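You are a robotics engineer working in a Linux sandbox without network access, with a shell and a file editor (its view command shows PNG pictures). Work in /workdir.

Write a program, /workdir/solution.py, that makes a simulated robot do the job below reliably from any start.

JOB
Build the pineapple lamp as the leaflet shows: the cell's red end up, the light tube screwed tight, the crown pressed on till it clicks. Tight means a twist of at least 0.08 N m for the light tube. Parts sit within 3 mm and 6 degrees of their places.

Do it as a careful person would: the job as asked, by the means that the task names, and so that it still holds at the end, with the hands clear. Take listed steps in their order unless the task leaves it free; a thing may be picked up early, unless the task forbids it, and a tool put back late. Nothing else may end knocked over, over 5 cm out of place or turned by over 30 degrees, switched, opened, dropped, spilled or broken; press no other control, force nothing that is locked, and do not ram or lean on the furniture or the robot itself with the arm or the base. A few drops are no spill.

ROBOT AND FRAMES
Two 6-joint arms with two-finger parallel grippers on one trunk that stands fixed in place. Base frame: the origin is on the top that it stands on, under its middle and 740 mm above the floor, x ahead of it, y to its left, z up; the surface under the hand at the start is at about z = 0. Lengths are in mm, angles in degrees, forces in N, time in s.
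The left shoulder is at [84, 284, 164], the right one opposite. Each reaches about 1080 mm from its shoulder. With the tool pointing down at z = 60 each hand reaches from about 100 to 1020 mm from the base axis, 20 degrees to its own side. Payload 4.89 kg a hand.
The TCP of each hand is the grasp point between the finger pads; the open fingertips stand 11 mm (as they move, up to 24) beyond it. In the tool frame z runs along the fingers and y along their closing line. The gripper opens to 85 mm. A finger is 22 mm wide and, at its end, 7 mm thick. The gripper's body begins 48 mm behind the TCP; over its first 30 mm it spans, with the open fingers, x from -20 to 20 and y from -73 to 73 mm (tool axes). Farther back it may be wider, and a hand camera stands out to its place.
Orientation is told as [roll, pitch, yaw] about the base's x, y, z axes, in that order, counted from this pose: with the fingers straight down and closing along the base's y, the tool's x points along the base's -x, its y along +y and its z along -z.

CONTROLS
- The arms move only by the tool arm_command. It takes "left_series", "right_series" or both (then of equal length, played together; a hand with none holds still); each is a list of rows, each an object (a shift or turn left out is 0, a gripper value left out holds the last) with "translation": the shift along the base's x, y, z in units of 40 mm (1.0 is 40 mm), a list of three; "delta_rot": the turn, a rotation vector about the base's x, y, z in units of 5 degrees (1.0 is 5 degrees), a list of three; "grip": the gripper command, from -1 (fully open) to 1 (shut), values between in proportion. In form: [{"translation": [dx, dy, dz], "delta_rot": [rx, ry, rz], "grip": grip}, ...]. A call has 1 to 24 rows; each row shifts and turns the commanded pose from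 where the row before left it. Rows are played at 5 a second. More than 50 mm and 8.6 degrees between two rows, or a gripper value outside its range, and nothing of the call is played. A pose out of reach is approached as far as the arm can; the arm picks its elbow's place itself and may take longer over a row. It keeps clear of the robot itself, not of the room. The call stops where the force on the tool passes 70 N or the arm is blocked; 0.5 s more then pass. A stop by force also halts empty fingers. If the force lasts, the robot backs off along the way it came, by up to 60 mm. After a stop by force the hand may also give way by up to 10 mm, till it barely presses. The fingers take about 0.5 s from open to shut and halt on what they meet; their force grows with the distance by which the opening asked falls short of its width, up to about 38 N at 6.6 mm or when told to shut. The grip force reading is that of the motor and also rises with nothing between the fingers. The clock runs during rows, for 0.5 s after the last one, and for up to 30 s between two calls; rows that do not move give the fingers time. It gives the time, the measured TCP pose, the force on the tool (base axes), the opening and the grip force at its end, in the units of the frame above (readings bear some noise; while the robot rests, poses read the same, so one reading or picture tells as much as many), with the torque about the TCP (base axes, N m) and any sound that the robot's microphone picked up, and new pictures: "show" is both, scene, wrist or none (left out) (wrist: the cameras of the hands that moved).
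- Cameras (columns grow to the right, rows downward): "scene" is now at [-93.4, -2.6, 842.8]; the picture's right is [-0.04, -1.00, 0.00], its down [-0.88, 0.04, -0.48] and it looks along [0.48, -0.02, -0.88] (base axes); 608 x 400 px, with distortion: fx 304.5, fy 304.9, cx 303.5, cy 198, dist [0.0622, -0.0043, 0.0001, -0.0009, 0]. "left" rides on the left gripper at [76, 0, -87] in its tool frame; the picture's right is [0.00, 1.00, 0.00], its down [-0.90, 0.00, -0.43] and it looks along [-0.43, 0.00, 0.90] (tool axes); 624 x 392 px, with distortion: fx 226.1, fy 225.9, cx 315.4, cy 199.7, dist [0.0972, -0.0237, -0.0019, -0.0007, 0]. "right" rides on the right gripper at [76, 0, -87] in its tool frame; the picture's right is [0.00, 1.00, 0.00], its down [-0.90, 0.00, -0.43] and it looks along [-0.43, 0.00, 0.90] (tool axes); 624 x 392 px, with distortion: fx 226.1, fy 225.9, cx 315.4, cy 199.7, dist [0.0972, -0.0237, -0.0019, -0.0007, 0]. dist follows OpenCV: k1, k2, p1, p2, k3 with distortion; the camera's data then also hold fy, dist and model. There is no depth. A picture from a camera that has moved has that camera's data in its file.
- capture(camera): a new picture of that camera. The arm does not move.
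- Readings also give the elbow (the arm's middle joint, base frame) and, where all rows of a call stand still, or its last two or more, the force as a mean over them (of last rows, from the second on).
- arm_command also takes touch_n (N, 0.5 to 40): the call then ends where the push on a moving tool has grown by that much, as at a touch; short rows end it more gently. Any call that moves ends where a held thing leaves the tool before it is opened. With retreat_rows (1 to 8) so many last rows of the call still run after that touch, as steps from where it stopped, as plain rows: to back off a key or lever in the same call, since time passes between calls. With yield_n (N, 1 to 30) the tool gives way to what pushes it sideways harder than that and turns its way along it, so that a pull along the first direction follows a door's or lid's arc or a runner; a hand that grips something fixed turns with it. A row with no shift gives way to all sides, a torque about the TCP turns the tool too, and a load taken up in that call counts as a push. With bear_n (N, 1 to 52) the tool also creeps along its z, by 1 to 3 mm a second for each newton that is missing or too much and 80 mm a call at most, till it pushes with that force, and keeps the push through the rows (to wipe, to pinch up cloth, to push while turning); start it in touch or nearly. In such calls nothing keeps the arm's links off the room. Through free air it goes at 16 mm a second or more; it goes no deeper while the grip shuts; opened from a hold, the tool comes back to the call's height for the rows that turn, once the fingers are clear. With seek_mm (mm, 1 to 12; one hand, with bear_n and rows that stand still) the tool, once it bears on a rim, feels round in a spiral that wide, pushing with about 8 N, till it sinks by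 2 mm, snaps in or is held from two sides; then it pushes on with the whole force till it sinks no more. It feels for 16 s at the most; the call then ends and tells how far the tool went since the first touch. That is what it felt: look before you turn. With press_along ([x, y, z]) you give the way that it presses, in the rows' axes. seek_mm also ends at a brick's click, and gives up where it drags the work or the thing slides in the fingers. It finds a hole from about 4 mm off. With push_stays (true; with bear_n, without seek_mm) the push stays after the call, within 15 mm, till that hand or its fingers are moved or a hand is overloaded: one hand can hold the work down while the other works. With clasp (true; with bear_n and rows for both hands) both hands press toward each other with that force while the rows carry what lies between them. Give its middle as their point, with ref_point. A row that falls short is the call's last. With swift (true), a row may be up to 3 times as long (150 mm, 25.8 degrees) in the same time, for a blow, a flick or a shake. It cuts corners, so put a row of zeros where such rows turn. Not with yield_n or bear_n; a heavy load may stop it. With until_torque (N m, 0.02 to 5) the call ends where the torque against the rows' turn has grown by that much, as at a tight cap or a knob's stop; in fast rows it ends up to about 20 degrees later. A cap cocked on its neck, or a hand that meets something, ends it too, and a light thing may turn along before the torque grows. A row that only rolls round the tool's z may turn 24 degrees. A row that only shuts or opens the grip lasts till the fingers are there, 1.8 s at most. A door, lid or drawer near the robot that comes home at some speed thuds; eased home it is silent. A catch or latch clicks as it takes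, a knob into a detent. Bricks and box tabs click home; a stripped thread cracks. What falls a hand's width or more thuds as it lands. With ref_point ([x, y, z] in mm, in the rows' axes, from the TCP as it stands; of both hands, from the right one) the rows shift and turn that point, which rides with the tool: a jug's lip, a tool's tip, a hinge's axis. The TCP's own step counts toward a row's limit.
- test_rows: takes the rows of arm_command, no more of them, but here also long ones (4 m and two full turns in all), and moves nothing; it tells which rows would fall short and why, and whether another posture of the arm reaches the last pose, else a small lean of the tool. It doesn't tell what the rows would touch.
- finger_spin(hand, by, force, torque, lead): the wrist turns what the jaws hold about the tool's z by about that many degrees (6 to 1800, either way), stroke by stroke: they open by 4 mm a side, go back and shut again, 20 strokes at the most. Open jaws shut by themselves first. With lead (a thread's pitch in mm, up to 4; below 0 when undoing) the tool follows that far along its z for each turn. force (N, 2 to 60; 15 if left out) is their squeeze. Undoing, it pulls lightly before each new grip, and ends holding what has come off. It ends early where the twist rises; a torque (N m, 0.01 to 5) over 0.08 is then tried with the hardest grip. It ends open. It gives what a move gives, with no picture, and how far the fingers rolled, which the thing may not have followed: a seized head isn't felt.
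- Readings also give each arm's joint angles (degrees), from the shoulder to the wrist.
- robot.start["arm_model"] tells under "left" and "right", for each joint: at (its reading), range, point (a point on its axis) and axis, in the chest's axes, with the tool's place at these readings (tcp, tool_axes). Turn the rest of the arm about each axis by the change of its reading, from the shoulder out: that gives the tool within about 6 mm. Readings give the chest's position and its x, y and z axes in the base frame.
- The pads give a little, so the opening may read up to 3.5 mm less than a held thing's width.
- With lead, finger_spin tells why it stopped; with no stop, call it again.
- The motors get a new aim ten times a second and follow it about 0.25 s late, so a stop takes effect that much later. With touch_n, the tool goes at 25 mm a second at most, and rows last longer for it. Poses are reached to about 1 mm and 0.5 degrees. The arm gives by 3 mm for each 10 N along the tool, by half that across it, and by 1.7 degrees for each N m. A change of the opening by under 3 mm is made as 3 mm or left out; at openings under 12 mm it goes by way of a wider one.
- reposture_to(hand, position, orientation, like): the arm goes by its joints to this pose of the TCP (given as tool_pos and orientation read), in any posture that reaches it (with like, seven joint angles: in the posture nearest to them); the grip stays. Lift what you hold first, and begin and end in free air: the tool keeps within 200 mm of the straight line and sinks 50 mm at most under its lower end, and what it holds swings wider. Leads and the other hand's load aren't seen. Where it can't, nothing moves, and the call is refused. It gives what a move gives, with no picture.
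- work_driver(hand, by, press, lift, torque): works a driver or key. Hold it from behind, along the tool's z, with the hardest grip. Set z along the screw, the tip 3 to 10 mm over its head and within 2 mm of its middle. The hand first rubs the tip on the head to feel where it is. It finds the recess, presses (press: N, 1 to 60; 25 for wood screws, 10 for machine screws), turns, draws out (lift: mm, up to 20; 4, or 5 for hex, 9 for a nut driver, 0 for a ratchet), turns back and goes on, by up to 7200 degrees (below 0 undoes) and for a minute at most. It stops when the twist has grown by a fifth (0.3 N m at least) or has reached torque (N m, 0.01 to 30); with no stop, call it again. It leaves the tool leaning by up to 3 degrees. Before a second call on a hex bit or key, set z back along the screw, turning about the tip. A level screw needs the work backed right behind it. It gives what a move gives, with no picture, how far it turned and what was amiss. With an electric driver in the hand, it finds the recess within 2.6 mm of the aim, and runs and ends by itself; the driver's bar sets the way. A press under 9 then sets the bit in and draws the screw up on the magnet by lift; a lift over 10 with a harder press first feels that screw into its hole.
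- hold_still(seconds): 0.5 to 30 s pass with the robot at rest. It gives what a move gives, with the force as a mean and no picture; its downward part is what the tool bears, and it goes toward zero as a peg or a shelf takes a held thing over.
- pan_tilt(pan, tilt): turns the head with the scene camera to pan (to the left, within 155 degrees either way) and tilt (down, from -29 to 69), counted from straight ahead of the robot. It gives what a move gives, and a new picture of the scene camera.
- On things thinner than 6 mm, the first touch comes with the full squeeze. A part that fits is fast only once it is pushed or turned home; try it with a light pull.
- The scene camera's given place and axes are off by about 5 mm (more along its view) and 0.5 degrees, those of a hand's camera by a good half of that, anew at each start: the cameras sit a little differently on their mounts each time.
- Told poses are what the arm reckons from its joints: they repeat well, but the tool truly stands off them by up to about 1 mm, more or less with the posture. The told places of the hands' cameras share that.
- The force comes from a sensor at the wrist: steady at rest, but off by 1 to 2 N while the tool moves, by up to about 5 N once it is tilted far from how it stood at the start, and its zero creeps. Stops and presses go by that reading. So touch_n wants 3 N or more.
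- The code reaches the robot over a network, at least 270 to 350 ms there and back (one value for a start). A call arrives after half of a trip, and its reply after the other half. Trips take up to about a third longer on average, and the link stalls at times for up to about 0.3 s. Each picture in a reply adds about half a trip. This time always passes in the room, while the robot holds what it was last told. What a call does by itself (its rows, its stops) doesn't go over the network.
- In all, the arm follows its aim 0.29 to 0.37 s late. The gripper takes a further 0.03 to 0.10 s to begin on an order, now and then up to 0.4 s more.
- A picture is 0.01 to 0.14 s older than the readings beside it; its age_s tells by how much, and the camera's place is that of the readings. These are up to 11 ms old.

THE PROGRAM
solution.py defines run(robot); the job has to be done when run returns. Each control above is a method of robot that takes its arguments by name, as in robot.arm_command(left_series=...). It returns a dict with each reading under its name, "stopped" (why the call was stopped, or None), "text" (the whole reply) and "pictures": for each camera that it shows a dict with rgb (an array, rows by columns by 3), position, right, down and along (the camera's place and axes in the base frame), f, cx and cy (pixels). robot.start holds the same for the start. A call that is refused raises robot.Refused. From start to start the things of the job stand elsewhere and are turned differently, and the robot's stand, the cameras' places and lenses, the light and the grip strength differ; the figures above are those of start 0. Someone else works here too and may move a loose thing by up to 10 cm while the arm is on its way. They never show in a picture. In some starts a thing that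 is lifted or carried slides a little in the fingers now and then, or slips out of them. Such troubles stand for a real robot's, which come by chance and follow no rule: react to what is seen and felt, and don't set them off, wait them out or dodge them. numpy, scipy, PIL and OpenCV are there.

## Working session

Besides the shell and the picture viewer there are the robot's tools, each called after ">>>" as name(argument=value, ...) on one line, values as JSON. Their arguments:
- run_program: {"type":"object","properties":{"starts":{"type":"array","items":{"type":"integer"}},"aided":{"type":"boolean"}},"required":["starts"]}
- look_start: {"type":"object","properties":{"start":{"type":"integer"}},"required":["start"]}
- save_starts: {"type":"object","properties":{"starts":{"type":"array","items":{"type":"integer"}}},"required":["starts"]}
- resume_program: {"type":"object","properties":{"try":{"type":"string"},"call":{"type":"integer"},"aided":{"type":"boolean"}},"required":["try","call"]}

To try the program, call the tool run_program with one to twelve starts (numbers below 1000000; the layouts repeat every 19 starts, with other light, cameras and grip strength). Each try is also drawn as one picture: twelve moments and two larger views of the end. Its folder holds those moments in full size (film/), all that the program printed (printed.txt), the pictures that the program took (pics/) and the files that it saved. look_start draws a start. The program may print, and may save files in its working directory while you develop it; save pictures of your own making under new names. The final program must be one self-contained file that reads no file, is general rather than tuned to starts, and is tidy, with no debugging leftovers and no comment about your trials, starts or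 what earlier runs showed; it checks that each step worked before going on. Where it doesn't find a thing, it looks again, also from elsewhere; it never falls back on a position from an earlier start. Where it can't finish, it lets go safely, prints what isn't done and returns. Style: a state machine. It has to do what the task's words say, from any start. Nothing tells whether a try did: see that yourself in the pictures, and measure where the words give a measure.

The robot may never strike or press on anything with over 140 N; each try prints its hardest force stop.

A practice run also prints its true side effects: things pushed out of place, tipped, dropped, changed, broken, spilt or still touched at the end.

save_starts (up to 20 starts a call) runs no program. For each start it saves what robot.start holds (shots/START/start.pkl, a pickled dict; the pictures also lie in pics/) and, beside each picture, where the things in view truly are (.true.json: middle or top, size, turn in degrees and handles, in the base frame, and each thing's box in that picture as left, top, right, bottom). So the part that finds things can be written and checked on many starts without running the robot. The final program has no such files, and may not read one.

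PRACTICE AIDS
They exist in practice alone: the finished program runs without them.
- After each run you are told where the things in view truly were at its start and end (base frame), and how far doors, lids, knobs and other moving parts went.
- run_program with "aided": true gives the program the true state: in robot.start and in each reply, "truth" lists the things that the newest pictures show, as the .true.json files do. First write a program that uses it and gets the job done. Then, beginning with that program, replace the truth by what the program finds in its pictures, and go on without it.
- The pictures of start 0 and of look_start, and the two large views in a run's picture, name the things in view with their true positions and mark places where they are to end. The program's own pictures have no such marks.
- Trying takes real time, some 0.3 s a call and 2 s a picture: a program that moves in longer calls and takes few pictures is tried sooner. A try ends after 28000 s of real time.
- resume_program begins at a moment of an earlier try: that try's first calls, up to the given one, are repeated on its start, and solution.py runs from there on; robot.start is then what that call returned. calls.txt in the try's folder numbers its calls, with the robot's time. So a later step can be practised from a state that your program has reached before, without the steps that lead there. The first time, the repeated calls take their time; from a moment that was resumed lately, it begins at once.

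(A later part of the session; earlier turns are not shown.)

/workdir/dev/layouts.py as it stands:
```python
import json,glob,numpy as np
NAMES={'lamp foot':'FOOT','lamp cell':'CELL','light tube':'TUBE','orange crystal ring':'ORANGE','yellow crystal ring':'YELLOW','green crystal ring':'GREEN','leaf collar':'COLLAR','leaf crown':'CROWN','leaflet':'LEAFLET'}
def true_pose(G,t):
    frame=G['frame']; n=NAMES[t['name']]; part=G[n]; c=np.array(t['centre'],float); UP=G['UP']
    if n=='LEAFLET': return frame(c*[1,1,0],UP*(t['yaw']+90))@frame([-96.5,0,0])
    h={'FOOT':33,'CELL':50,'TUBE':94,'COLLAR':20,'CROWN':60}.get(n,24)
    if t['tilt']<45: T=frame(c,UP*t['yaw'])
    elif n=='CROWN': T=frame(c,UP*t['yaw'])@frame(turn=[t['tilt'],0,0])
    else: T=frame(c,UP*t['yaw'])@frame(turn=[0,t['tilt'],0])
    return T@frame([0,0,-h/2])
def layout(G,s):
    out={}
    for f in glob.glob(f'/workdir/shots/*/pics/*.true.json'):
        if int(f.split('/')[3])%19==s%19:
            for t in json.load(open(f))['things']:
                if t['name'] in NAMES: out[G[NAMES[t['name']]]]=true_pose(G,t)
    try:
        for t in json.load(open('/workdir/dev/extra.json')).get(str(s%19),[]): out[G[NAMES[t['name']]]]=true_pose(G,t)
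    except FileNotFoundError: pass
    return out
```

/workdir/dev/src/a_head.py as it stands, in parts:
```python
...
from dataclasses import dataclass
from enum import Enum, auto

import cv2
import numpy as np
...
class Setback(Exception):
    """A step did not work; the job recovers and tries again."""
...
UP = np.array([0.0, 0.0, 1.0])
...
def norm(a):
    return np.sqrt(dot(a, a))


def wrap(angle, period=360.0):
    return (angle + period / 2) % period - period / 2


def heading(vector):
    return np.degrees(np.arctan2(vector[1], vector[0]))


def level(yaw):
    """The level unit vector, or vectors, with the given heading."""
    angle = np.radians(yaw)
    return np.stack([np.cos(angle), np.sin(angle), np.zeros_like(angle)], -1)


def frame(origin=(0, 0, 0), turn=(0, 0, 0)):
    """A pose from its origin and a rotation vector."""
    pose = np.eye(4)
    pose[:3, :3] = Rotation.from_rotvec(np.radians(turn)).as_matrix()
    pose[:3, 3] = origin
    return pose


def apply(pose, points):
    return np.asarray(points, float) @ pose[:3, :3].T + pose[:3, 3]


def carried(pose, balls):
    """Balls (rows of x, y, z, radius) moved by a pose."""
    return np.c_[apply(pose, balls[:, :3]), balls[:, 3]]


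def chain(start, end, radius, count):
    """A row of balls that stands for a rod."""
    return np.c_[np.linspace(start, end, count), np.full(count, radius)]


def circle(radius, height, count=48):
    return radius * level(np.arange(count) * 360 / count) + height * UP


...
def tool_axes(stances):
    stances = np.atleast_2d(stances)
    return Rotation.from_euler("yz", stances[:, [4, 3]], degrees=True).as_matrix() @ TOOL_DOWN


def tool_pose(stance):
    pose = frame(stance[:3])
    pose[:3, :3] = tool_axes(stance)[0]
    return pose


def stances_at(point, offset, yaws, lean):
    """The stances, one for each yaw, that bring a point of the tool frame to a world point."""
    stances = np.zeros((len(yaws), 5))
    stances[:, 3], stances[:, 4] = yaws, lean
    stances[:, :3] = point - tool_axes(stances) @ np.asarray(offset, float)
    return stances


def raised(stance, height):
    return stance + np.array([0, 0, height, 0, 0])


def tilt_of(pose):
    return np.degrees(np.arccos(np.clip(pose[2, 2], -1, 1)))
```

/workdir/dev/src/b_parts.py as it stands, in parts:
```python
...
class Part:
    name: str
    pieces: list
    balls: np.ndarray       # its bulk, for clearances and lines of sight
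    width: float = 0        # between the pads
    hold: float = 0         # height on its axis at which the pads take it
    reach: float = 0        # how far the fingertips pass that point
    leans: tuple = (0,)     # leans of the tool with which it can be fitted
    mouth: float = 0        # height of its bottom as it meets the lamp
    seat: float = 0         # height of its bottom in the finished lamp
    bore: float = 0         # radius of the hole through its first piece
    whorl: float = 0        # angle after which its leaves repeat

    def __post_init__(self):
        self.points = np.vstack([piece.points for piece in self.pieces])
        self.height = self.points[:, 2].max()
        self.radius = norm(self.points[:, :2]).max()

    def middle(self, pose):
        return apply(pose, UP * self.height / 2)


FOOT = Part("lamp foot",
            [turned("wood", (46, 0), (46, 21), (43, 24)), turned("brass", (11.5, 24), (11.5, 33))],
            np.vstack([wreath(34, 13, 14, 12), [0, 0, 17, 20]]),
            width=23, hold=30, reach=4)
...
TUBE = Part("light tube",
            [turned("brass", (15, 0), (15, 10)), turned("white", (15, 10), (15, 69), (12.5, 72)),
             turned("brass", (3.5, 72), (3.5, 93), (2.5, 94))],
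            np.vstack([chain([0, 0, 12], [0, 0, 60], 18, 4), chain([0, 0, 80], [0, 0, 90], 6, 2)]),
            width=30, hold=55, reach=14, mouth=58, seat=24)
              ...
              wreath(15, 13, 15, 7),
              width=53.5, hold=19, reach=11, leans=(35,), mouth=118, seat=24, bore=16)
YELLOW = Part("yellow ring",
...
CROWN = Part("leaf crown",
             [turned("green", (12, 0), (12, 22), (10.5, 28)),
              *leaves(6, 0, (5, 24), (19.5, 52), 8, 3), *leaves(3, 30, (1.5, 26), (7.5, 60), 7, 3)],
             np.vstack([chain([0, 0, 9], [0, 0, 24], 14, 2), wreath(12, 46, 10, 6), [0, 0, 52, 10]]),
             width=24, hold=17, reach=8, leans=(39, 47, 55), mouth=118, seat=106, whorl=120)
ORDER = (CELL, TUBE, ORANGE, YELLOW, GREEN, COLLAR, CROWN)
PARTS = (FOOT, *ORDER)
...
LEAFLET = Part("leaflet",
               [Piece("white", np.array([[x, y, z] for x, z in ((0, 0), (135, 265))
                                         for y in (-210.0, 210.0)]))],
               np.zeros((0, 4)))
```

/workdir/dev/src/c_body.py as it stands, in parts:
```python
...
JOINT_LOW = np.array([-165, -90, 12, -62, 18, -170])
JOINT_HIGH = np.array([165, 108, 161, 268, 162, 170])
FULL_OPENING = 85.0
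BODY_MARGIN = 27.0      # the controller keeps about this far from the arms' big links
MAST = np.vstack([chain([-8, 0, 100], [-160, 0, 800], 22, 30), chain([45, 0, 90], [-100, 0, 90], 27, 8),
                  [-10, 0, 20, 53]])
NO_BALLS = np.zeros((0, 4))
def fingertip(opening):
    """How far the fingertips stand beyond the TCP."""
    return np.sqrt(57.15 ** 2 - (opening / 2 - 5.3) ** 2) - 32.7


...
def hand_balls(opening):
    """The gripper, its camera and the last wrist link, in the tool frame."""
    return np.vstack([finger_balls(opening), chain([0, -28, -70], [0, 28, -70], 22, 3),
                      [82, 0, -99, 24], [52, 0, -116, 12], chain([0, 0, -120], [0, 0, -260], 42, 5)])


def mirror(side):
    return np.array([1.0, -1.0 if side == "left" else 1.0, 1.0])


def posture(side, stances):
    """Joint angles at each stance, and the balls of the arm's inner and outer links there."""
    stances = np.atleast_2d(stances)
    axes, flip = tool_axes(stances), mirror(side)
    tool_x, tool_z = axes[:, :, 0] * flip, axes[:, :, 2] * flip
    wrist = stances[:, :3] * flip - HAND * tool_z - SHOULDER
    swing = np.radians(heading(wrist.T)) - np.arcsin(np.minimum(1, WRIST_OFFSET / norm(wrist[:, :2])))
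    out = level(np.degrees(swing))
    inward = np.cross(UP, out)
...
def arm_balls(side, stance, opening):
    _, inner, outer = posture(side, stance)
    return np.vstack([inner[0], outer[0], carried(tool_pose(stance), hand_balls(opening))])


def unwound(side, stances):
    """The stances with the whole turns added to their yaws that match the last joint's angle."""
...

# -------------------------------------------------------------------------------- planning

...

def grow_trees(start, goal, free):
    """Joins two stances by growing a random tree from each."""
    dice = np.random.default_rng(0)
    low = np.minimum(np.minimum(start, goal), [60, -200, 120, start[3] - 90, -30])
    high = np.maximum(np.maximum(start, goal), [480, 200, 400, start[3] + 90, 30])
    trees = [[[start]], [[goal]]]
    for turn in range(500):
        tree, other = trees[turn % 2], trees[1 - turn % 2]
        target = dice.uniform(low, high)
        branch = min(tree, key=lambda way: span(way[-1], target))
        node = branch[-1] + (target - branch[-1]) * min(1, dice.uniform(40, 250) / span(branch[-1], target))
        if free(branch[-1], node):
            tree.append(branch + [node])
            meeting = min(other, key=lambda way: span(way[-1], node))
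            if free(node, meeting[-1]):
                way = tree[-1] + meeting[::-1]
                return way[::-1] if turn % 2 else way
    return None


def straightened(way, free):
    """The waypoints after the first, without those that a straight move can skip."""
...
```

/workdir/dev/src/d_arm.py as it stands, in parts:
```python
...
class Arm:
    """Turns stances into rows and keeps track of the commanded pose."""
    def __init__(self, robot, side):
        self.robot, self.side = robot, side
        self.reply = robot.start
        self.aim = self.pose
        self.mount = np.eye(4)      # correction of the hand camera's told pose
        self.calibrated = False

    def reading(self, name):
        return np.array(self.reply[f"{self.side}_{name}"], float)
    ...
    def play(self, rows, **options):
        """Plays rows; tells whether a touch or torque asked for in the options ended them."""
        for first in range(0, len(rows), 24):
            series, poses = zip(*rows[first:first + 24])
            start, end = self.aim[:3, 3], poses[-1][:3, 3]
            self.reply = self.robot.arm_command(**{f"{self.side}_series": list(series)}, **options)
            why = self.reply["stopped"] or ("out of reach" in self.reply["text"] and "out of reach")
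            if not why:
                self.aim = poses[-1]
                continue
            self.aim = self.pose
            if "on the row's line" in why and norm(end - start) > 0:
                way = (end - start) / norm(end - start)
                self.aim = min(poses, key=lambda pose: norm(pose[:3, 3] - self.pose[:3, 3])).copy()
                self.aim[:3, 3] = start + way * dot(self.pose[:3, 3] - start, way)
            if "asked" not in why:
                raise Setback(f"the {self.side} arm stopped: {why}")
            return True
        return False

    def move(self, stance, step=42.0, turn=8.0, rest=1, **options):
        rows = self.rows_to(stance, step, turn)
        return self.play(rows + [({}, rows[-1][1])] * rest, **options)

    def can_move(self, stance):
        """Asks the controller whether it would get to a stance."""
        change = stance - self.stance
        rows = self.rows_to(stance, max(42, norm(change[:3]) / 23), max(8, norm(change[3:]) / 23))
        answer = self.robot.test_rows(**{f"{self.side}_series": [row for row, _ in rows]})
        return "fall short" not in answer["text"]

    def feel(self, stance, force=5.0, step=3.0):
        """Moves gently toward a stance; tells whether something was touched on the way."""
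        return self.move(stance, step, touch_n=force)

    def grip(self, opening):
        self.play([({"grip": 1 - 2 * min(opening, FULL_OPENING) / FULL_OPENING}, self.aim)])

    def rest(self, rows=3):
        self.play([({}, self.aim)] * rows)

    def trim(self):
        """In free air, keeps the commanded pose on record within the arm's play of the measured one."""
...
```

```bash
cd /workdir && python3 - <<'E'
s=open('dev/src/c_body.py').read()
i=s.index('# -------------------------------------------------------------------------------- planning')
j=s.index('def grow_trees')
new='''# ---------------------------------------------------------------------------- room to move

STANCE_SCALE = np.array([1, 1, 1, 1.5, 4])      # about how far the hand sweeps for each unit
TRAVEL_HEIGHT = 56.0                            # over every loose part
TRAVEL_ROOM = 14.0


def span(a, b):
    return norm((a - b) * STANCE_SCALE)


def between(a, b, spacing=10.0):
    return np.linspace(a, b, int(span(a, b) / spacing) + 2)


class Space:
    """The room that one arm has, with a given opening and load, while the other is parked."""

    def __init__(self, side, opening, things, leaflet, load=NO_BALLS):
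        other = "left" if side == "right" else "right"
        self.side = side
        self.tool = np.vstack([hand_balls(opening), load])
        self.obstacles = np.vstack([things, MAST + [0, 0, 0, MAST_MARGIN],
                                    arm_balls(other, parked(other), FULL_OPENING) + [0, 0, 0, BODY_MARGIN]])
        self.to_leaflet = np.linalg.inv(leaflet)
        self.wall = leaflet[0, 3] + 200

    def measure(self, stances):
        """For each stance, the room around the arm and the height of its lowest point."""
        stances = np.atleast_2d(stances)
        joints, inner, outer = posture(self.side, stances)
        tool = stances[:, None, :3] + self.tool[:, :3] @ tool_axes(stances).transpose(0, 2, 1)
        centres = np.concatenate([outer[..., :3], tool], 1)
        radii = np.r_[outer[0, :, 3], self.tool[:, 3]]
        x, y, z = np.moveaxis(apply(self.to_leaflet, centres), -1, 0)
        gaps = np.min([np.max([0.454 * z - 0.891 * x, np.abs(y) - 210, z - 265], 0) - 8,
                       self.wall - centres[..., 0],
                       np.where(radii > 20, centres[..., 2], np.inf),
                       [distance_to(self.obstacles, points) for points in centres]], 0)
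        past_forearm = np.s_[:, 12:]
        own = [distance_to(links, points) for links, points in zip(inner, centres[past_forearm])]
        gaps[past_forearm] = np.minimum(gaps[past_forearm], np.array(own) - BODY_MARGIN)
        in_range = ((joints > JOINT_LOW) & (joints < JOINT_HIGH)).all(1)
        return np.where(in_range, (gaps - radii).min(1), -np.inf), (centres[..., 2] - radii).min(1)

    def room(self, stances, lifts=(0,)):
        """The least room of each stance and of those that lie by the lifts above it."""
        stances = np.atleast_2d(stances)
        least = np.full(len(stances), np.inf)
        for lift in lifts:
            left = least > 0
            if left.any():
                least[left] = np.minimum(least[left], self.measure(raised(stances[left], lift))[0])
        return least

    def route(self, start, goal):
        """Waypoints from one stance to another, or None. The way may be tight near a tight end."""
        rooms, heights = self.measure([start, goal])
        floor = min(TRAVEL_HEIGHT, heights.min() - 1)

        def free(*stops):
            for a, b in zip(stops, stops[1:]):
                way = between(a, b)
                room, height = self.measure(way)
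                wanted = np.minimum(rooms[0] + 0.1 * span(way, start), rooms[1] + 0.1 * span(way, goal))
                if (room < np.minimum(TRAVEL_ROOM, wanted - 2)).any() or (height < floor).any():
                    return False
            return True

        if free(start, goal):
            return [goal]
        for extra in (0, 40, 90, 160):
            top = max(start[2], goal[2]) + extra
            way = [raised(start, top - start[2]), raised(goal, top - goal[2]), goal]
            if free(start, *way):
                return straightened([start, *way], free)
        way = grow_trees(start, goal, free)
        return way and straightened(way, free)


'''
s=s[:i]+new+s[j:]
s=s.replace('''BODY_MARGIN = 27.0      # the controller keeps about this far from the arms' big links
''','''BODY_MARGIN, MAST_MARGIN = 20.0, -6.0           # where the controller begins to refuse a pose
''')
s=s.replace('''def posture(side''','''def parked(side):
    """The stance beside the table's middle in which an arm is out of the way and of the view."""
    sign = mirror(side)[1]
    return np.array([220, -820 * sign, 380, -85 * sign, 0])


def posture(side''')
open('dev/src/c_body.py','w').write(s)
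s=open('dev/src/a_head.py').read()
s=s.replace('''def chain(''','''def distance_to(balls, points):
    """How far each point lies from the nearest of the balls."""
    return (cdist(points, balls[:, :3]) - balls[:, 3]).min(1)


def chain(''')
s+='''def on_its_side(pose):
    return abs(tilt_of(pose) - 90) < 45


def upright_lean(held):
    """The lean that stands a part upright, from its pose in the tool frame."""
    return np.degrees(np.arctan2(held[0, 2], -held[2, 2]))


'''
open('dev/src/a_head.py','w').write(s)
s=open('dev/src/b_parts.py').read()
s=s.replace("leans: tuple = (0,)     # leans of the tool with which it can be fitted","leans: tuple = (0, 0)   # least and most lean of the tool with which it can be fitted")
s=s.replace("leans=(35,)","leans=(35, 45)").replace("leans=(39, 47, 55)","leans=(35, 55)").replace("whorl=120","whorl=60")
s=s.replace('''        self.radius = norm(self.points[:, :2]).max()
''','''        self.radius = norm(self.points[:, :2]).max()
        self.gape = 2 * self.radius + 14    # opening with which the fingers pass it
''')
s=s.replace('''        return apply(pose, UP * self.height / 2)
''','''        return apply(pose, UP * self.height / 2)

    def floor(self, pose):
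        return apply(pose, self.points)[:, 2].min()
''')
open('dev/src/b_parts.py','w').write(s)
E
cat > dev/src/g_plan.py <<'E'
# -------------------------------------------------------------------------------- planning

YAWS = np.arange(0.0, 360.0, 15.0)
LEANS = (0, 45, -45, 35, -35, 20, -20, 55)
HOVER = 66.0            # over a grasp or a place on the table
OVER_MOUTH = 14.0       # between a held part and the top of the lamp
LEAST_ROOM, AMPLE_ROOM = 2.0, 24.0
WORK_MIDDLE = np.array([310.0, 0.0, 0.0])   # where both arms have the most freedom


class Purpose(Enum):
    FIT = auto()        # put the part on the lamp
    TURN = auto()       # tip it toward upright and set it down
    SHIFT = auto()      # set it down where it is easier to take


@dataclass
class Grasp:
    arm: Arm
    purpose: Purpose
    stance: np.ndarray
    held: np.ndarray    # the part's pose in the tool frame

    @property
    def end_lean(self):
        if self.purpose is Purpose.SHIFT:
            return self.stance[4]
        turn = wrap(upright_lean(self.held) - self.stance[4])
        return -self.stance[4] if abs(turn) > 135 else self.stance[4] + turn


def grasp_stances(part, pose, lean):
    """The stances with a given lean in which the pads close across a resting part's axis."""
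    if on_its_side(pose):
        yaws = heading(pose[:3, 2]) + np.array([0, 180])
    else:
        yaws = heading(pose[:3, 1]) + np.arange(0, 360, part.whorl) if part.whorl else YAWS
    point, angle = apply(pose, UP * part.hold), np.radians(abs(lean))
    finger_corner = part.reach * np.cos(angle) + 11 * np.sin(angle)
    point[2] = max(point[2], part.floor(pose) + finger_corner + 2.5)
    return stances_at(point, UP * (fingertip(part.width) - part.reach), yaws, lean)


def over_lamp(part, seated):
    return raised(seated, part.mouth - part.seat + OVER_MOUTH)


def stood_back(stance):
    """The stance moved so far that the held part does not hide what lies below it."""
    return stance + np.r_[1.8 * stance[4] * level(stance[3]), 0, 0]


class Planner:
    """Chooses stances for looking, grasping, setting down and fitting."""

    def __init__(self, arms, table):
        self.arms, self.table = arms, table     # the builder comes first
        self.refused = []                       # stances that the controller would not take

    def space(self, arm, opening, without=(), load=NO_BALLS):
        return Space(arm.side, opening, self.table.balls(without), self.table.leaflet, load)

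    def ranked(self, space, stances, lifts=(0,)):
        """Pairs of merit and stance for the stances that have room, the best first."""
        stances = unwound(space.side, stances)
        room = space.room(stances, lifts)
        for side, stance in self.refused:
            if side == space.side:
                room[span(raised(stances, 0) * [1, 1, 0, 1, 1], stance * [1, 1, 0, 1, 1]) < 20] = 0
        merit = (np.minimum(room, AMPLE_ROOM) - 0.03 * np.abs(posture(space.side, stances)[0][:, 5])
                 - 0.1 * np.abs(stances[:, 4]))
        return [(merit[k], stances[k]) for k in np.argsort(-merit) if room[k] > LEAST_ROOM]

    def lookouts(self, arm, point, lean=0, distance=100):
        """Stances from which the hand camera has a free view of a point."""
        stances = stances_at(point, UP * distance, YAWS, lean)
        space = self.space(arm, FULL_OPENING)
        stances = stances[space.measure(stances)[1] > TRAVEL_HEIGHT]
        return [stance for _, stance in self.ranked(space, stances)] if len(stances) else []

    def seatings(self, arm, part, held):
        """Stances that hold a part in its place in the lamp."""
        seat = self.table.poses[FOOT][:3, 3] + UP * part.seat
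        space = self.space(arm, part.gape, (part, *self.table.lamp))
        stances = stances_at(seat, held[:3, 3], YAWS, upright_lean(held))
        lifts = np.linspace(0, part.mouth - part.seat + HOVER, 4)
        return [stance for _, stance in self.ranked(space, stances, lifts)
                if space.room(stood_back(over_lamp(part, stance)))[0] > LEAST_ROOM]

    def choose_builder(self):
        """Puts first the arm that has the most ways to fit the part for which it has the fewest."""
        def merit(arm):
            ways = []
            for part in ORDER:
                held = np.linalg.inv(tool_pose(grasp_stances(part, np.eye(4), part.leans[0])[0]))
                ways.append(len(self.seatings(arm, part, held)))
            return min(ways) + np.mean(ways)
        self.arms.sort(key=merit, reverse=True)

    def grasps(self, part, pose, purpose):
        """The grasps of a resting part that serve a purpose, the best first."""
        found = []
        for arm in self.arms[:1] if purpose is Purpose.FIT else self.arms:
            space = self.space(arm, part.gape, (part,))
            for lean in LEANS:
                stances = grasp_stances(part, pose, lean)
                end = Grasp(arm, purpose, stances[0], np.linalg.inv(tool_pose(stances[0])) @ pose).end_lean
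                if purpose is Purpose.FIT and (tilt_of(pose) > 135
                                               or not part.leans[0] - 3 < end < part.leans[1] + 3):
                    continue
                if purpose is Purpose.TURN and (abs(end - lean) < 45 or not -48 < end < 58):
                    continue
                found += [(merit + 8 * (arm is self.arms[0]),
                           Grasp(arm, purpose, stance, np.linalg.inv(tool_pose(stance)) @ pose))
                          for merit, stance in self.ranked(space, stances, (0, HOVER / 2, HOVER))]
        return [grasp for _, grasp in sorted(found, key=lambda pair: -pair[0])]

    def free_spots(self, part):
        """Spots on the table with room for a part, the handiest first."""
        spots = WORK_MIDDLE + np.array([[x, y, 0] for x in range(-120, 161, 40) for y in range(-240, 241, 40)])
        room = np.minimum(distance_to(self.table.balls((part,)) * [1, 1, 0, 1], spots),
                          -apply(np.linalg.inv(self.table.leaflet), spots)[:, 0])
        room -= max(part.radius, part.height / 2)
        merit = np.minimum(room, 50) - 0.15 * norm(spots - WORK_MIDDLE)
        return [spots[k] for k in np.argsort(-merit) if room[k] > 8]

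    def put_stance(self, part, grasp):
        """A stance that sets the part down nearer to being fitted than it was, or None."""
        space = self.space(grasp.arm, part.gape, (part,))
        for wanted in (AMPLE_ROOM / 2, -np.inf):
            for spot in self.free_spots(part)[:20]:
                stances = stances_at(spot, part.middle(grasp.held), YAWS[::2], grasp.end_lean)
                stances = raised(stances, -part.floor(tool_pose(stances[0]) @ grasp.held))
                for _, stance in self.ranked(space, stances, (0, HOVER)):
                    pose = tool_pose(stance) @ grasp.held
                    if self.grasps(part, pose, Purpose.FIT) or self.grasps(part, pose, Purpose.TURN):
                        return stance
        return None

    def choose_grasp(self, part):
        for purpose in Purpose:
            for grasp in self.grasps(part, self.table.poses[part], purpose)[:4]:
                if purpose is Purpose.FIT:
                    if self.seatings(grasp.arm, part, grasp.held):
                        return grasp
                elif self.put_stance(part, grasp) is not None:
                    return grasp
        self.refused.clear()
        raise Setback(f"there is no room to take the {part.name}")

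    def stroke(self, arm):
        """The least and the most yaw through which the hand can spin where it stands."""
        space = self.space(arm, TUBE.gape, (TUBE, *self.table.lamp))
        ends = []
        for sign in (-1, 1):
            stances = arm.stance + np.outer(sign * np.arange(0, 145, 5), [0, 0, 0, 1, 0])
            room = space.room(stances)
            ends.append(stances[np.cumprod(room >= min(room[0], TRAVEL_ROOM)).sum() - 1, 3])
        return ends


E
cat > dev/src/h_job.py <<'E'
# --------------------------------------------------------------------------------- the job

PITCH = 2.0             # of the tube's thread
THREAD_LENGTH = 6.0
TIGHT = 0.17            # twist to which the tube is turned; the job asks for 0.08
BEARING = 3.5           # pressing this far down on the tube keeps the foot from turning along
SEAT_TOLERANCE = 2.5
MOST_SETBACKS = 8       # for each part
MOST_STEPS = 600


class State(Enum):
    CLEAR = auto()      # take both arms out of the head camera's view
    SURVEY = auto()     # map the table with the head camera
    CALIBRATE = auto()  # find how the builder's camera truly sits on its hand
    FIND = auto()       # locate the next part with a hand camera
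    PICK = auto()       # choose a grasp and take the part
    SET_DOWN = auto()   # put it where, or how, it can be taken for fitting
    ALIGN = auto()      # carry it over the lamp and measure both
    INSERT = auto()     # lower it into its place
    SCREW = auto()      # turn the tube tight
    PRESS = auto()      # push a part home
    RELEASE = auto()
    VERIFY = auto()     # see that the part sits in its place
    REGRIP = auto()     # take hold again of a part that sits too high
    RECOVER = auto()
    FINISH = auto()
    GIVE_UP = auto()
    END = auto()


class Job:
    """The state machine. Each state has a method of its name, which returns the next state."""

    def __init__(self, robot):
        self.robot = robot
        self.arms = [Arm(robot, "left"), Arm(robot, "right")]
        self.table = Table()
        self.planner = Planner(self.arms, self.table)
        self.arm = self.arms[0]     # the only arm that may be out of its parking place
        self.grasp = None           # while a part is held
        self.seated = None          # the stance that holds the part in its place, once it is on the lamp
        self.setbacks = Counter()

    @property
    def part(self):
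        return next((part for part in ORDER if part not in self.table.lamp), None)

    def run(self):
        state = State.CLEAR
        for step in range(MOST_STEPS + 2):
            if state is State.END:
                break
            state = self.step(State.GIVE_UP if step == MOST_STEPS else state)

    def step(self, state):
        try:
            return getattr(self, state.name.lower())()
        except (Setback, self.robot.Refused) as trouble:
            print(f"{state.name}: {trouble}")
            self.setbacks[self.part] += 1
            return State.RECOVER if self.setbacks[self.part] <= MOST_SETBACKS else State.GIVE_UP

    # Helpers

    def go(self, stance, goal):
        """Makes a straight move on the way to a goal, if the controller can."""
        if not self.arm.can_move(stance):
            self.planner.refused.append((self.arm.side, goal))
            raise Setback(f"the {self.arm.side} arm cannot get there")
        self.arm.move(stance, rest=0)

    def travel(self, goal):
        arm, load, without = self.arm, NO_BALLS, ()
        if span(arm.stance, goal) < 1:
            return
        if self.grasp:
            load, without = carried(self.grasp.held, self.part.balls), (self.part,)
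        way = self.planner.space(arm, arm.opening, without, load).route(arm.stance, goal)
        if way is None:
            self.planner.refused.append((arm.side, goal))
            raise Setback(f"no way for the {arm.side} arm")
        for stance in way:
            self.go(stance, goal)
        arm.rest(1)
        arm.trim()

    def park(self):
        self.travel(parked(self.arm.side))

    def use(self, arm):
        if arm is not self.arm:
            self.park()
            self.arm = arm
        return arm

    def view(self, camera=None):
        """A new picture, by default from the working hand."""
        picture = self.robot.capture(camera=camera or self.arm.side)["pictures"][camera or self.arm.side]
        return View(picture, self.arms, None if camera else self.arm)

    def look_at(self, point, leans=(0, -20, 20)):
        """A close picture of a point from whichever hand can take one, or None."""
        for arm in self.arms:
            for lean in leans:
                for stance in self.planner.lookouts(arm, point, lean)[:1]:
                    self.use(arm)
                    self.travel(stance)
                    arm.grip(FULL_OPENING)
                    return self.view()
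        return None

    def check_hold(self):
        if abs(self.arm.opening - self.part.width) > 3.5:
            raise Setback(f"the {self.part.name} is not between the pads")

    def let_go(self, lift=HOVER):
        self.arm.grip(self.part.gape)
        self.grasp = None
        self.arm.move(raised(self.arm.stance, lift), step=20)

    def gap(self):
        """How far the held part is above its seat."""
        return self.arm.pose[2, 3] - self.seated[2]

    # States

    def clear(self):
        for arm in self.arms:
            place = parked(arm.side)
            arm.move(raised(arm.stance, place[2] - arm.stance[2]), rest=0)
            arm.move(place)
        return State.SURVEY

    def survey(self):
        if self.table.leaflet is not None:
            self.park()
        for pan in (0, 25, -25):
            picture = self.robot.pan_tilt(pan=pan, tilt=65)["pictures"]["scene"]
            if self.table.survey(View(picture, self.arms), self.part if self.grasp else None):
                break
        else:
            raise Setback("the leaflet and the lamp's foot are not both in view")
        if not self.arms[0].calibrated:
            return State.CALIBRATE
        if self.grasp:
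            return State.ALIGN if self.grasp.purpose is Purpose.FIT else State.SET_DOWN
        return State.FIND if self.seated is None else State.VERIFY

    def calibrate(self):
        self.planner.choose_builder()
        arm, views, taken = self.use(self.arms[0]), [], []
        for lean, distance in ((0, 140), (0, 60), (30, 80), (0, 60), (-20, 90), (0, 60)):
            stances = self.planner.lookouts(arm, FOOT.middle(self.table.poses[FOOT]), lean, distance)
            if stances:
                stance = max(stances, key=lambda new: min([100, *(abs(wrap(new[3] - old[3]))
                                                                  for old in taken if old[4] == lean)]))
                self.travel(stance)
                taken.append(stance)
                views.append(self.view())
                self.table.locate(views[-1], FOOT)
        arm.mount = self.table.camera_mount(views)
        arm.calibrated = True
        return State.FIND

    def find(self):
        for point in self.table.places_to_look(self.part):
            view = self.look_at(point)
            if view and self.part in self.table.update(view):
                self.table.locate(view, self.part)
                return State.PICK
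        raise Setback(f"the {self.part.name} is nowhere to be seen")

    def pick(self):
        part = self.part
        grasp = self.planner.choose_grasp(part)
        arm = self.use(grasp.arm)
        arm.grip(part.gape)
        self.travel(raised(grasp.stance, HOVER))
        pose = self.table.locate(self.view(), part)
        stance = min(unwound(arm.side, grasp_stances(part, pose, grasp.stance[4])),
                     key=lambda new: span(new, grasp.stance))
        if span(stance, grasp.stance) > 12 or self.planner.space(arm, part.gape, (part,)).room(stance)[0] < 0:
            return State.PICK
        self.go(raised(stance, HOVER - 15), stance)
        if not arm.can_move(stance):
            self.planner.refused.append((arm.side, stance))
            return State.PICK
        if arm.feel(stance, step=5):
            raise Setback(f"the fingers met something on the way to the {part.name}")
        arm.grip(0)
        self.check_hold()
        grasp.held = self.table.taken(self.view(), part, arm.pose)
        self.grasp = grasp
        arm.move(raised(stance, HOVER), step=20, rest=0)
        self.check_hold()
        return State.ALIGN if grasp.purpose is Purpose.FIT else State.SET_DOWN

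    def set_down(self):
        arm, part, grasp = self.arm, self.part, self.grasp
        stance = self.planner.put_stance(part, grasp)
        if stance is None:
            raise Setback(f"there is no room to set the {part.name} down")
        self.travel(raised(stance, HOVER))
        self.check_hold()
        view, before = self.view(), grasp.end_lean
        self.table.update(view, part)
        grasp.held = self.table.in_hand(view, part, arm.pose, grasp.held)
        if abs(grasp.end_lean - before) > 3 or self.planner.space(arm, part.gape, (part,)).room(stance)[0] < 0:
            return State.SET_DOWN
        if not (arm.feel(raised(stance, 8), step=5) or arm.feel(raised(stance, -5), step=2)):
            raise Setback(f"the {part.name} did not meet the table")
        self.table.poses[part] = arm.pose @ grasp.held
        self.let_go()
        return State.FIND

    def align(self):
        arm, part, grasp = self.arm, self.part, self.grasp
        seatings = self.planner.seatings(arm, part, grasp.held)
        if not seatings:
            raise Setback(f"there is no room to fit the {part.name}")
        self.travel(stood_back(over_lamp(part, seatings[0])))
        self.check_hold()
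        view = self.view()
        grasp.held = self.table.in_hand(view, part, arm.pose, grasp.held)
        seat = self.table.locate(view, FOOT)[:3, 3] + UP * part.seat
        stance = stances_at(seat, grasp.held[:3, 3], [seatings[0][3]], upright_lean(grasp.held))[0]
        if span(stance, seatings[0]) > 20:
            return State.ALIGN
        self.seated = stance
        return State.INSERT

    def insert(self):
        arm, part, aim = self.arm, self.part, self.seated
        entered = THREAD_LENGTH + 1.5 if part is TUBE else (part.mouth - part.seat) / 3
        arm.move(over_lamp(part, aim), step=20)
        for shift in np.vstack([np.zeros(3), circle(1.2, 0, 6), circle(2.4, 0, 10)]):
            self.seated = aim + np.r_[shift, 0, 0]
            arm.move(raised(self.seated, arm.stance[2] - aim[2]))
            arm.feel(raised(self.seated, -4))
            self.check_hold()
            if self.gap() < entered:
                return State.SCREW if part is TUBE else State.PRESS
            arm.move(raised(arm.stance, 3))
        raise Setback(f"the {part.name} does not go in")

    def screw(self):
        arm, turned = self.arm, 0.0
        low, high = self.planner.stroke(arm)
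        top = raised(self.seated, self.gap())

        def stance_at(yaw, further=0.0):
            return np.r_[top[:2], top[2] - min(THREAD_LENGTH, PITCH * (turned + further) / 360), yaw, top[4]]

        while turned < 360 * THREAD_LENGTH / PITCH + 720:
            start, slack = arm.stance[3], arm.twist
            arm.move(raised(stance_at(start), -BEARING), step=2)
            if arm.move(raised(stance_at(low, start - low), -BEARING), turn=12, rest=0, until_torque=0.08):
                for yaw in np.arange(arm.stance[3], low, -4):
                    arm.move(raised(stance_at(yaw, start - yaw), -BEARING))
                    if arm.twist - slack > TIGHT:
                        return State.RELEASE
            turned += max(start - low, 20)
            arm.grip(TUBE.gape)
            arm.move(stance_at(arm.stance[3]), rest=0)
            arm.move(stance_at(high), turn=22)
            arm.grip(0)
            self.check_hold()
        raise Setback("the light tube does not come tight")

    def press(self):
        arm, part = self.arm, self.part
        most = 55 if part is CROWN else 30
        while arm.push < most and arm.stance[2] > self.seated[2] - 0.4 * most:
            home = arm.clicked if part is CROWN else self.gap() < 1 and arm.push > 5
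            if home:
                return State.RELEASE
            arm.move(raised(arm.stance, -1.5))
            self.check_hold()
        if part is CROWN:
            raise Setback("the leaf crown did not click")
        return State.RELEASE

    def release(self):
        arm, part = self.arm, self.part
        if part is not TUBE:
            arm.move(raised(arm.stance, 0.3 * max(0, arm.push - 2)))
        self.table.poses[part] = self.table.poses[FOOT] @ frame(UP * part.seat)
        self.let_go(part.mouth - part.seat + HOVER)
        return State.VERIFY

    def verify(self):
        part = self.part
        view = self.look_at(self.table.poses[FOOT][:3, 3] + UP * (part.seat + part.height), (-25, 0, 20))
        if view is None:
            raise Setback("no hand camera can see the lamp")
        error = self.table.seat_error(view, part)
        if error is None:
            self.seated = None
            raise Setback(f"the {part.name} is not on the lamp")
        if error > SEAT_TOLERANCE:
            return State.REGRIP
        print(f"The {part.name} is fitted.")
        self.table.lamp.append(part)
        self.seated = None
        self.planner.refused.clear()
        return State.FIND if self.part else State.FINISH

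    def regrip(self):
        raise Setback("regrip")

    def recover(self):
        arm = self.arm
        arm.rest()
        if self.grasp and abs(arm.opening - self.part.width) > 3.5:
            self.grasp = None
        if not self.grasp and self.part:
            arm.grip(self.part.gape)
        arm.move(raised(arm.stance, max(0, min(120, 220 - arm.stance[2]))), step=15)
        return State.SURVEY

    def finish(self):
        self.park()
        print("The lamp is built.")
        return State.END

    def give_up(self):
        print("Not done: " + ", ".join(part.name for part in ORDER if part not in self.table.lamp))
        return State.END


def run(robot):
    Job(robot).run()
E
cat > dev/oracle_stub.py <<'E'
class View:
    def __init__(self, picture, arms, hand=None):
        self.picture=picture; self.hand=hand and hand.side
        self.arms={a.side:(a.stance,a.pose,a.opening) for a in arms}
        self.truth=dict(TRUTH); self.id=len(VIEWS); VIEWS.append(self); self.call=CALLS[0]
    def save(self,tag,**more):
        pickle.dump(dict(self.__dict__,tag=tag,**more),open(f'v{self.id:03d}.pkl','wb'))
class Table:
    def __init__(self):
        self.poses={}; self.lamp=[FOOT]; self.leaflet=None
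    def balls(self,without=()):
        return np.vstack([NO_BALLS]+[carried(T,p.balls) for p,T in self.poses.items() if p not in without])
    def note(self,view,tag,part=None,**k): view.save(tag,part=part and part.name,lamp=[p.name for p in self.lamp],**k)
    def sync(self):
        for p in PARTS:
            if tp(p) is not None: self.poses[p]=tp(p)
        self.poses[FOOT]=frame(self.poses[FOOT][:3,3]*[1,1,0])
    def survey(self,view,held):
        self.note(view,'survey'); self.sync(); self.leaflet=tp(LEAFLET); return True
    def update(self,view,held=None):
        self.sync(); return list(self.poses)
    def locate(self,view,part):
        if not hasattr(view,'done'): self.note(view,'locate',part)
        self.sync(); return self.poses[part]
    def camera_mount(self,views): return np.eye(4)
    def places_to_look(self,part): return [part.middle(self.poses[part])] if part in self.poses else [np.array([350,y,15.]) for y in (380,-380)]
    def held(self,part,tool):
        H=np.linalg.inv(tool)@tp(part); H[1,3]=0; return H
    def taken(self,view,part,tool):
        self.note(view,'taken',part); return self.held(part,tool)
    def in_hand(self,view,part,tool,held):
        view.done=1; self.note(view,'in_hand',part,held=held); H=self.held(part,tool)
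        log('slip',part.name,H[:3,3]-held[:3,3],upright_lean(H)-upright_lean(held))
        return H if norm(H[:3,3]-held[:3,3])>2 or abs(upright_lean(H)-upright_lean(held))>2 else held
    def seat_error(self,view,part):
        self.note(view,'verify',part); self.sync(); d=self.poses[part][:3,3]-self.poses[FOOT][:3,3]
        log('seat',part.name,d)
        return None if norm(d[:2])>6 else d[2]-part.seat

E
cat > dev/harness.py <<'E'


# ---- development harness
import pickle, time, traceback
np.set_printoptions(precision=2,suppress=True,linewidth=200)
TRUTH={}; VIEWS=[]; CALLS=[0]; LOG=[None]
NAMES={'lamp foot':'FOOT','lamp cell':'CELL','light tube':'TUBE','orange crystal ring':'ORANGE','yellow crystal ring':'YELLOW','green crystal ring':'GREEN','leaf collar':'COLLAR','leaf crown':'CROWN','leaflet':'LEAFLET'}
def log(*a): print(*a,file=LOG[0],flush=True)
def true_pose(t):
    n=NAMES[t['name']]; c=np.array(t['centre'],float)
    if n=='LEAFLET': return frame(c*[1,1,0],UP*(t['yaw']+90))@frame([-96.5,0,0])
    h={'FOOT':33,'CELL':50,'TUBE':94,'COLLAR':20,'CROWN':60}.get(n,24)
    if t['tilt']<45: T=frame(c,UP*t['yaw'])
    elif n=='CROWN': T=frame(c,UP*t['yaw'])@frame(turn=[t['tilt'],0,0])
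    else: T=frame(c,UP*t['yaw'])@frame(turn=[0,t['tilt'],0])
    return T@frame([0,0,-h/2])
def tp(part):
    for k,v in NAMES.items():
        if globals()[v] is part and k in TRUTH: return true_pose(TRUTH[k])
class Spy:
    def __init__(s,r):
        s._r=r; s.start=r.start; s.Refused=r.Refused; s._truth(r.start)
    def _truth(s,r):
        for t in r.get('truth') or []:
            o=TRUTH.get(t['name'])
            if t['name'] in NAMES and (o is None or norm(np.subtract(o['centre'],t['centre']))>1.5 or abs(o['tilt']-t['tilt'])>1): log('      truth',t['name'],t['centre'],t['yaw'],t['tilt'],t['foot_top_z'])
            TRUTH[t['name']]=t
    def __getattr__(s,n):
        f=getattr(s._r,n)
        def g(**k):
            CALLS[0]+=1; r=f(**k); s._truth(r)
            if n=='arm_command':
                h='left' if 'left_series' in k else 'right'; rows=k[h+'_series']
                log(f'   {CALLS[0]} t{r["time_s"]:.0f} {h[0]} n{len(rows)}',*[f'{a}={b}' for a,b in k.items() if 'series' not in a],r[h+'_tool_pos'],r[h+'_orientation'],'F',r[h+'_contact_force'],'T',r[h+'_ft_torque'],'o',r[h+'_opening'],r[h+'_grip_force'],r.get('heard') or '',(r['stopped'] or '')[:110])
            elif n=='test_rows' and 'fall short' in r['text']: log('   test',r['text'][:400])
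            return r
        return g
_step=Job.step
def step(self,state):
    log('==',state.name,self.part and self.part.name,f'cpu {time.process_time():.0f}')
    out=_step(self,state)
    if out in (State.RECOVER,State.GIVE_UP): log('!! setback')
    return out
Job.step=step
def run(robot):
    LOG[0]=open('log.txt','w'); t=time.time()
    try: Job(Spy(robot)).run()
    except Exception: print(traceback.format_exc()[-1200:])
    print(f'calls {CALLS[0]} real {time.time()-t:.0f} cpu {time.process_time():.0f}')
E
cat > dev/build.py <<'E'
import sys,glob
mode=sys.argv[1] if len(sys.argv)>1 else 'dev'
fs=sorted(glob.glob('/workdir/dev/src/*.py'))
if mode=='oracle':
    fs=[f for f in fs if f.split('/')[-1][0] not in 'ef']; fs.insert(4,'/workdir/dev/oracle_stub.py')
if mode!='final': fs.append('/workdir/dev/harness.py')
fs+=sys.argv[2:]
s=''.join(open(f).read() for f in fs)
compile(s,'solution.py','exec')
open('/workdir/solution.py','w').write(s); print(mode,s.count('\n'),'lines')
E
python3 - <<'E'
s=open('/workdir/dev/src/d_arm.py').read()
s=s.replace('''        self.calibrated = False
''','''        self.calibrated = False
        self.clicked = False        # whether a snap was heard since the fingers last moved
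''')
s=s.replace('''            why = self.reply["stopped"] or''','''            self.clicked |= any(word in str(self.reply.get("heard")) for word in ("snap", "click"))
            why = self.reply["stopped"] or''')
s=s.replace('''    def grip(self, opening):
        self.play([({"grip": 1 - 2 * min(opening, FULL_OPENING) / FULL_OPENING}, self.aim)])
''','''    def grip(self, opening):
        self.clicked = False
        if abs(opening - self.opening) > 1:
            self.play([({"grip": 1 - 2 * min(opening, FULL_OPENING) / FULL_OPENING}, self.aim)])
''')
open('/workdir/dev/src/d_arm.py','w').write(s)
E
python3 dev/build.py oracle
cat > dev/t_plan.py <<'E'
import sys,time,pickle; sys.path.insert(0,'dev')
exec(open('solution.py').read())
import layouts
class R: pass
for s in range(19):
    t0=time.time()
    r=R(); r.start=pickle.load(open(f'shots/{s}/start.pkl','rb'))
    job=Job(r); L=layouts.layout(globals(),s); job.table.leaflet=L.pop(LEAFLET); job.table.poses=L
    job.planner.choose_builder(); line=f'{s:2d} {job.arms[0].side[0]} '
    for p in ORDER:
        if p not in L: line+='|   ?       '; continue
        try:
            g=job.planner.choose_grasp(p); line+=f'|{g.purpose.name[0]}{g.arm.side[0]}{g.stance[4]:4.0f} r{job.planner.space(g.arm,p.gape,(p,)).room(g.stance,(0,33,66))[0]:3.0f}'
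            sp=job.planner.space(g.arm,p.gape); w=sp.route(parked(g.arm.side),raised(g.stance,HOVER)); line+=str(len(w)) if w else 'X'
        except Setback: line+='|  NONE     '
        L[p]=L[FOOT]@frame(UP*p.seat); job.table.lamp.append(p)
    print(line,f'{time.time()-t0:.1f}')
E
python3 dev/t_plan.py
```

```text
oracle 1113 lines
 0 l |Fl   0 r 301|Tl  45 r 422|Fl  35 r 471|Fl   0 r 472|Fl   0 r 693|Fl   0 r 421|Tl  45 r 552 1.3
 1 l |Fl   0 r 452|Tl  45 r 541|Fl  35 r 401|Fl   0 r 623|Fl   0 r 711|Fl   0 r 741|Tl  45 r 341 1.4
 2 r |Fr   0 r 362|Sr   0 r 602|Fr  35 r 621|Fr   0 r 283|Fr   0 r 402|Fr   0 r 472|Tr  45 r 202 2.2
 3 l |   ?       |Tl  45 r 413|Fl  35 r 251|Fl   0 r 281|Fl   0 r 383|Fl   0 r 422|Tl  45 r 342 1.4
 4 l |Fl   0 r  92|Tl  45 r 481|Fl  35 r 531|Fl   0 r 311|Fl   0 r 261|Fl   0 r 622|Tl  45 r 551 1.2
 5 l |Sl  20 r 313|Tl  45 r 211|   ?       |Fl   0 r 312|Fl   0 r 713|Fl   0 r 731|Tl  45 r 201 1.1
 6 l |Fl   0 r 453|Sl  20 r 701|Fl  35 r 251|Fl   0 r 572|Fl   0 r 423|Fl   0 r 251|Tr  45 r 552 1.9
 7 l |Fl   0 r 321|   ?       |Fl  35 r 491|Fl   0 r 431|Fl   0 r 451|Fl   0 r 333|Tr  45 r 123 1.1
 8 l |Fl   0 r 511|Sl   0 r 541|Fl  35 r 621|Fl   0 r 561|Fl   0 r 472|Fl   0 r 741|Tl  45 r 552 1.7
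 9 l |Fl   0 r 711|Sl   0 r 691|Fl  35 r 461|Fl   0 r 452|Fl   0 r 541|Fl   0 r 351|Sl   0 r 253 2.4
10 l |Sl  35 r 262|Tl  45 r 201|Fl  35 r 261|Fl   0 r 573|Fl   0 r 303|Fl   0 r 472|Tl  55 r  52 1.0
11 l |Fl   0 r 382|   ?       |Fl  35 r 271|Fl   0 r 322|Fl   0 r 253|Sl  20 r 383|Sl  20 r 732 0.9
12 r |Fr   0 r 233|Tr  45 r 181|Fr  35 r 621|Fr   0 r 322|Fr   0 r 361|Fr   0 r 643|Tr  45 r 421 1.4
13 l |Sl  20 r 313|Sl   0 r 663|Fl  35 r 271|Fl  20 r 622|Fl   0 r 242|Fl   0 r 463|Tl  45 r 313 2.2
14 l |Fl   0 r 642|Tl  45 r 271|Fl  35 r 551|Fl   0 r 291|Fl   0 r 711|Fl   0 r  22|Tl  45 r 552 1.2
15 r |Sl  20 r 301|Sl  20 r 721|Fr  35 r 621|Fr   0 r 463|Fr   0 r 543|Fr   0 r 611|Tr  45 r 551 1.2
16 r |Fr   0 r 673|Tl  45 r 341|Fr  35 r 342|Fr   0 r 722|Fr   0 r 453|Fr   0 r 742|Sr   0 r 781 1.7
17 l |Fl   0 r 382|Tl  45 r 461|Fl  35 r 512|Fl   0 r 641|Sl  20 r 251|Fl   0 r 661|Sl   0 r 673 1.5
18 r |Sr  35 r 263|Tl  45 r 173|Fr  35 r 331|Fr   0 r 712|Fr   0 r 283|   ?       |Tr  55 r 262 1.2
```

```bash
cd /workdir && python3 - <<'E'
s=open('dev/src/g_plan.py').read()
i=s.index('    def grasps(self'); j=s.index('    def free_spots')
s=s[:i]+'''    def grasps(self, part, pose, purpose, least):
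        """The grasps of a resting part that serve a purpose, the best first."""
        found = []
        stances = np.vstack([grasp_stances(part, pose, lean) for lean in LEANS])
        stances = stances[[Grasp(None, purpose, stance, pose).suits(part) for stance in stances]]
        for arm in self.arms[:1] if purpose is Purpose.FIT else self.arms:
            space = self.space(arm, part.gape, (part,))
            found += [(merit + 8 * (arm is self.arms[0]), Grasp(arm, purpose, stance, pose))
                      for merit, stance in self.ranked(space, stances, (0, HOVER / 2, HOVER), least)]
        return [grasp for _, grasp in sorted(found, key=lambda pair: -pair[0])]

'''+s[j:]
i=s.index('@dataclass\nclass Grasp'); j=s.index('def grasp_stances')
s=s[:i]+'''class Grasp:
    def __init__(self, arm, purpose, stance, pose):
        self.arm, self.purpose, self.stance = arm, purpose, stance
        self.held = np.linalg.inv(tool_pose(stance)) @ pose     # the part's pose in the tool frame

    @property
    def turn(self):
        """The change of lean that would bring the part upright."""
        return wrap(upright_lean(self.held) - self.stance[4])

    @property
    def end_lean(self):
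        """The lean with which the part is put down; one that is upside down goes on its side first."""
        if self.purpose is Purpose.SHIFT:
            return self.stance[4]
        return self.stance[4] + (self.turn if abs(self.turn) < 135 else -90)

    def suits(self, part):
        if self.purpose is Purpose.FIT:
            return abs(self.turn) < 135 and part.leans[0] - 3 < self.end_lean < part.leans[1] + 3
        return self.purpose is Purpose.SHIFT or (abs(self.turn) > 45 and -48 < self.end_lean < 58)


'''+s[j:]
i=s.index('    def put_stance'); j=s.index('    def stroke')
s=s[:i]+'''    def put_stance(self, part, grasp):
        """A stance that sets the part down nearer to being fitted than it was, or None."""
        space = self.space(grasp.arm, part.gape, (part,))
        for spot in self.free_spots(part)[:20]:
            stances = stances_at(spot, part.middle(grasp.held), YAWS[::2], grasp.end_lean)
            stances = raised(stances, -part.floor(tool_pose(stances[0]) @ grasp.held))
            for _, stance in self.ranked(space, stances, (0, HOVER), GOOD_ROOM):
                if any(self.grasps(part, tool_pose(stance) @ grasp.held, purpose, GOOD_ROOM + 6)
                       for purpose in (Purpose.FIT, Purpose.TURN)):
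                    return stance
        return None

    def choose_grasp(self, part):
        """The most direct way to get a part onto the lamp; a tight one only if there is no other."""
        for least, purpose in product((GOOD_ROOM, LEAST_ROOM), Purpose):
            for grasp in self.grasps(part, self.table.poses[part], purpose, least)[:4]:
                if (self.seatings(grasp.arm, part, grasp.held) if purpose is Purpose.FIT
                        else self.put_stance(part, grasp) is not None):
                    return grasp
        self.refused.clear()
        raise Setback(f"there is no room to take the {part.name}")

'''+s[j:]
s=s.replace("LEAST_ROOM, AMPLE_ROOM = 2.0, 24.0","LEAST_ROOM, GOOD_ROOM, AMPLE_ROOM = 1.0, 10.0, 24.0")
s=s.replace('''lifts=(0,)):
        """Pairs of merit and stance for the stances that have room, the best first."""
''','''lifts=(0,), least=LEAST_ROOM):
        """Pairs of merit and stance for the stances that have room, the best first."""
        if len(stances) == 0:
            return []
''').replace("if room[k] > LEAST_ROOM]","if room[k] > least]").replace("span(raised(stances, 0) * [1","span(stances * [1")
s=s.replace("return [stance for _, stance in self.ranked(space, stances)] if len(stances) else []","return [stance for _, stance in self.ranked(space, stances, least=GOOD_ROOM)]")
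open('dev/src/g_plan.py','w').write(s)
s=open('dev/src/a_head.py').read()
s=s.replace("from enum import Enum, auto\n","from enum import Enum, auto\nfrom itertools import product\n")
open('dev/src/a_head.py','w').write(s)
E
python3 dev/build.py oracle; python3 dev/t_plan.py
```

```text
oracle 1115 lines
 0 l |Fl   0 r 301|Tl  45 r 422|Fl  35 r 471|Fl   0 r 472|Fl   0 r 693|Fl   0 r 421|Fl -35 r 393 1.3
 1 r |Fr   0 r 452|Tl -35 r 382|Fr  35 r 261|Fr   0 r 723|Fr   0 r 712|Fr   0 r 741|Fr -35 r 181 1.3
 2 r |Fr   0 r 362|Sr   0 r 602|Fr  35 r 621|Fr   0 r 283|Fr   0 r 402|Fr   0 r 472|Fr -35 r 323 1.5
 3 l |   ?       |Tl -35 r 382|Fl  35 r 251|Fl   0 r 281|Fl   0 r 383|Fl   0 r 422|Fl -35 r 392 1.3
 4 l |Sl  20 r 301|Tl  45 r 481|Fl  35 r 531|Fl   0 r 311|Fl   0 r 261|Fl   0 r 622|Fl -35 r 393 1.3
 5 l |Sl  20 r 313|Tl -35 r 213|   ?       |Fl   0 r 312|Fl   0 r 713|Fl   0 r 731|Fl -35 r 203 1.4
 6 l |Fl   0 r 453|Sl  20 r 701|Fl  35 r 251|Fl   0 r 572|Fl   0 r 423|Fl   0 r 251|Fl -35 r 392 1.3
 7 l |Fl   0 r 321|   ?       |Fl  35 r 491|Fl   0 r 431|Fl   0 r 451|Fl   0 r 333|Tr  45 r 123 1.2
 8 l |Fl   0 r 511|Sl   0 r 541|Fl  35 r 621|Fl   0 r 561|Fl   0 r 472|Fl   0 r 741|Fl -35 r 392 1.1
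 9 l |Fl   0 r 711|Sl   0 r 691|Fl  35 r 461|Fl   0 r 452|Fl   0 r 541|Fl   0 r 351|Sl   0 r 253 1.2
10 l |Sl  35 r 262|Tl -35 r 381|Fl  35 r 261|Fl   0 r 573|Fl   0 r 303|Fl   0 r 472|Tl  55 r  52 1.0
11 l |Fl   0 r 382|   ?       |Fl  35 r 271|Fl   0 r 322|Fl   0 r 253|Sl  20 r 383|Fl -35 r 232 1.1
12 r |Fr   0 r 233|Tr -35 r 232|Fr  35 r 621|Fr   0 r 322|Fr   0 r 361|Fr   0 r 643|Fr -35 r 392 1.3
13 l |Sl  20 r 313|Tl -35 r 142|Fl  35 r 271|Fl  20 r 622|Fl   0 r 242|Fl   0 r 463|Fl -35 r 302 1.1
14 l |Fl   0 r 642|Tl  45 r 271|Fl  35 r 551|Fl   0 r 291|Fl   0 r 711|Sl -20 r 422|Fl -35 r 393 0.8
15 r |Sl  20 r 301|Sl  20 r 721|Fr  35 r 621|Fr   0 r 463|Fr   0 r 543|Fr   0 r 611|Fr -35 r 393 0.8
16 l |Fl   0 r 493|Tl  45 r 341|Fl  35 r 302|Fl   0 r 682|Fl   0 r 323|Fl   0 r 741|Sl   0 r 782 0.8
17 l |Fl   0 r 382|Tl  45 r 461|Fl  35 r 512|Fl   0 r 641|Sl  20 r 251|Fl   0 r 661|Sl   0 r 673 0.9
18 r |Sr  35 r 263|Tl -35 r 222|Fr  35 r 331|Fr   0 r 712|Fr   0 r 283|   ?       |Fr -35 r 242 1.0
```

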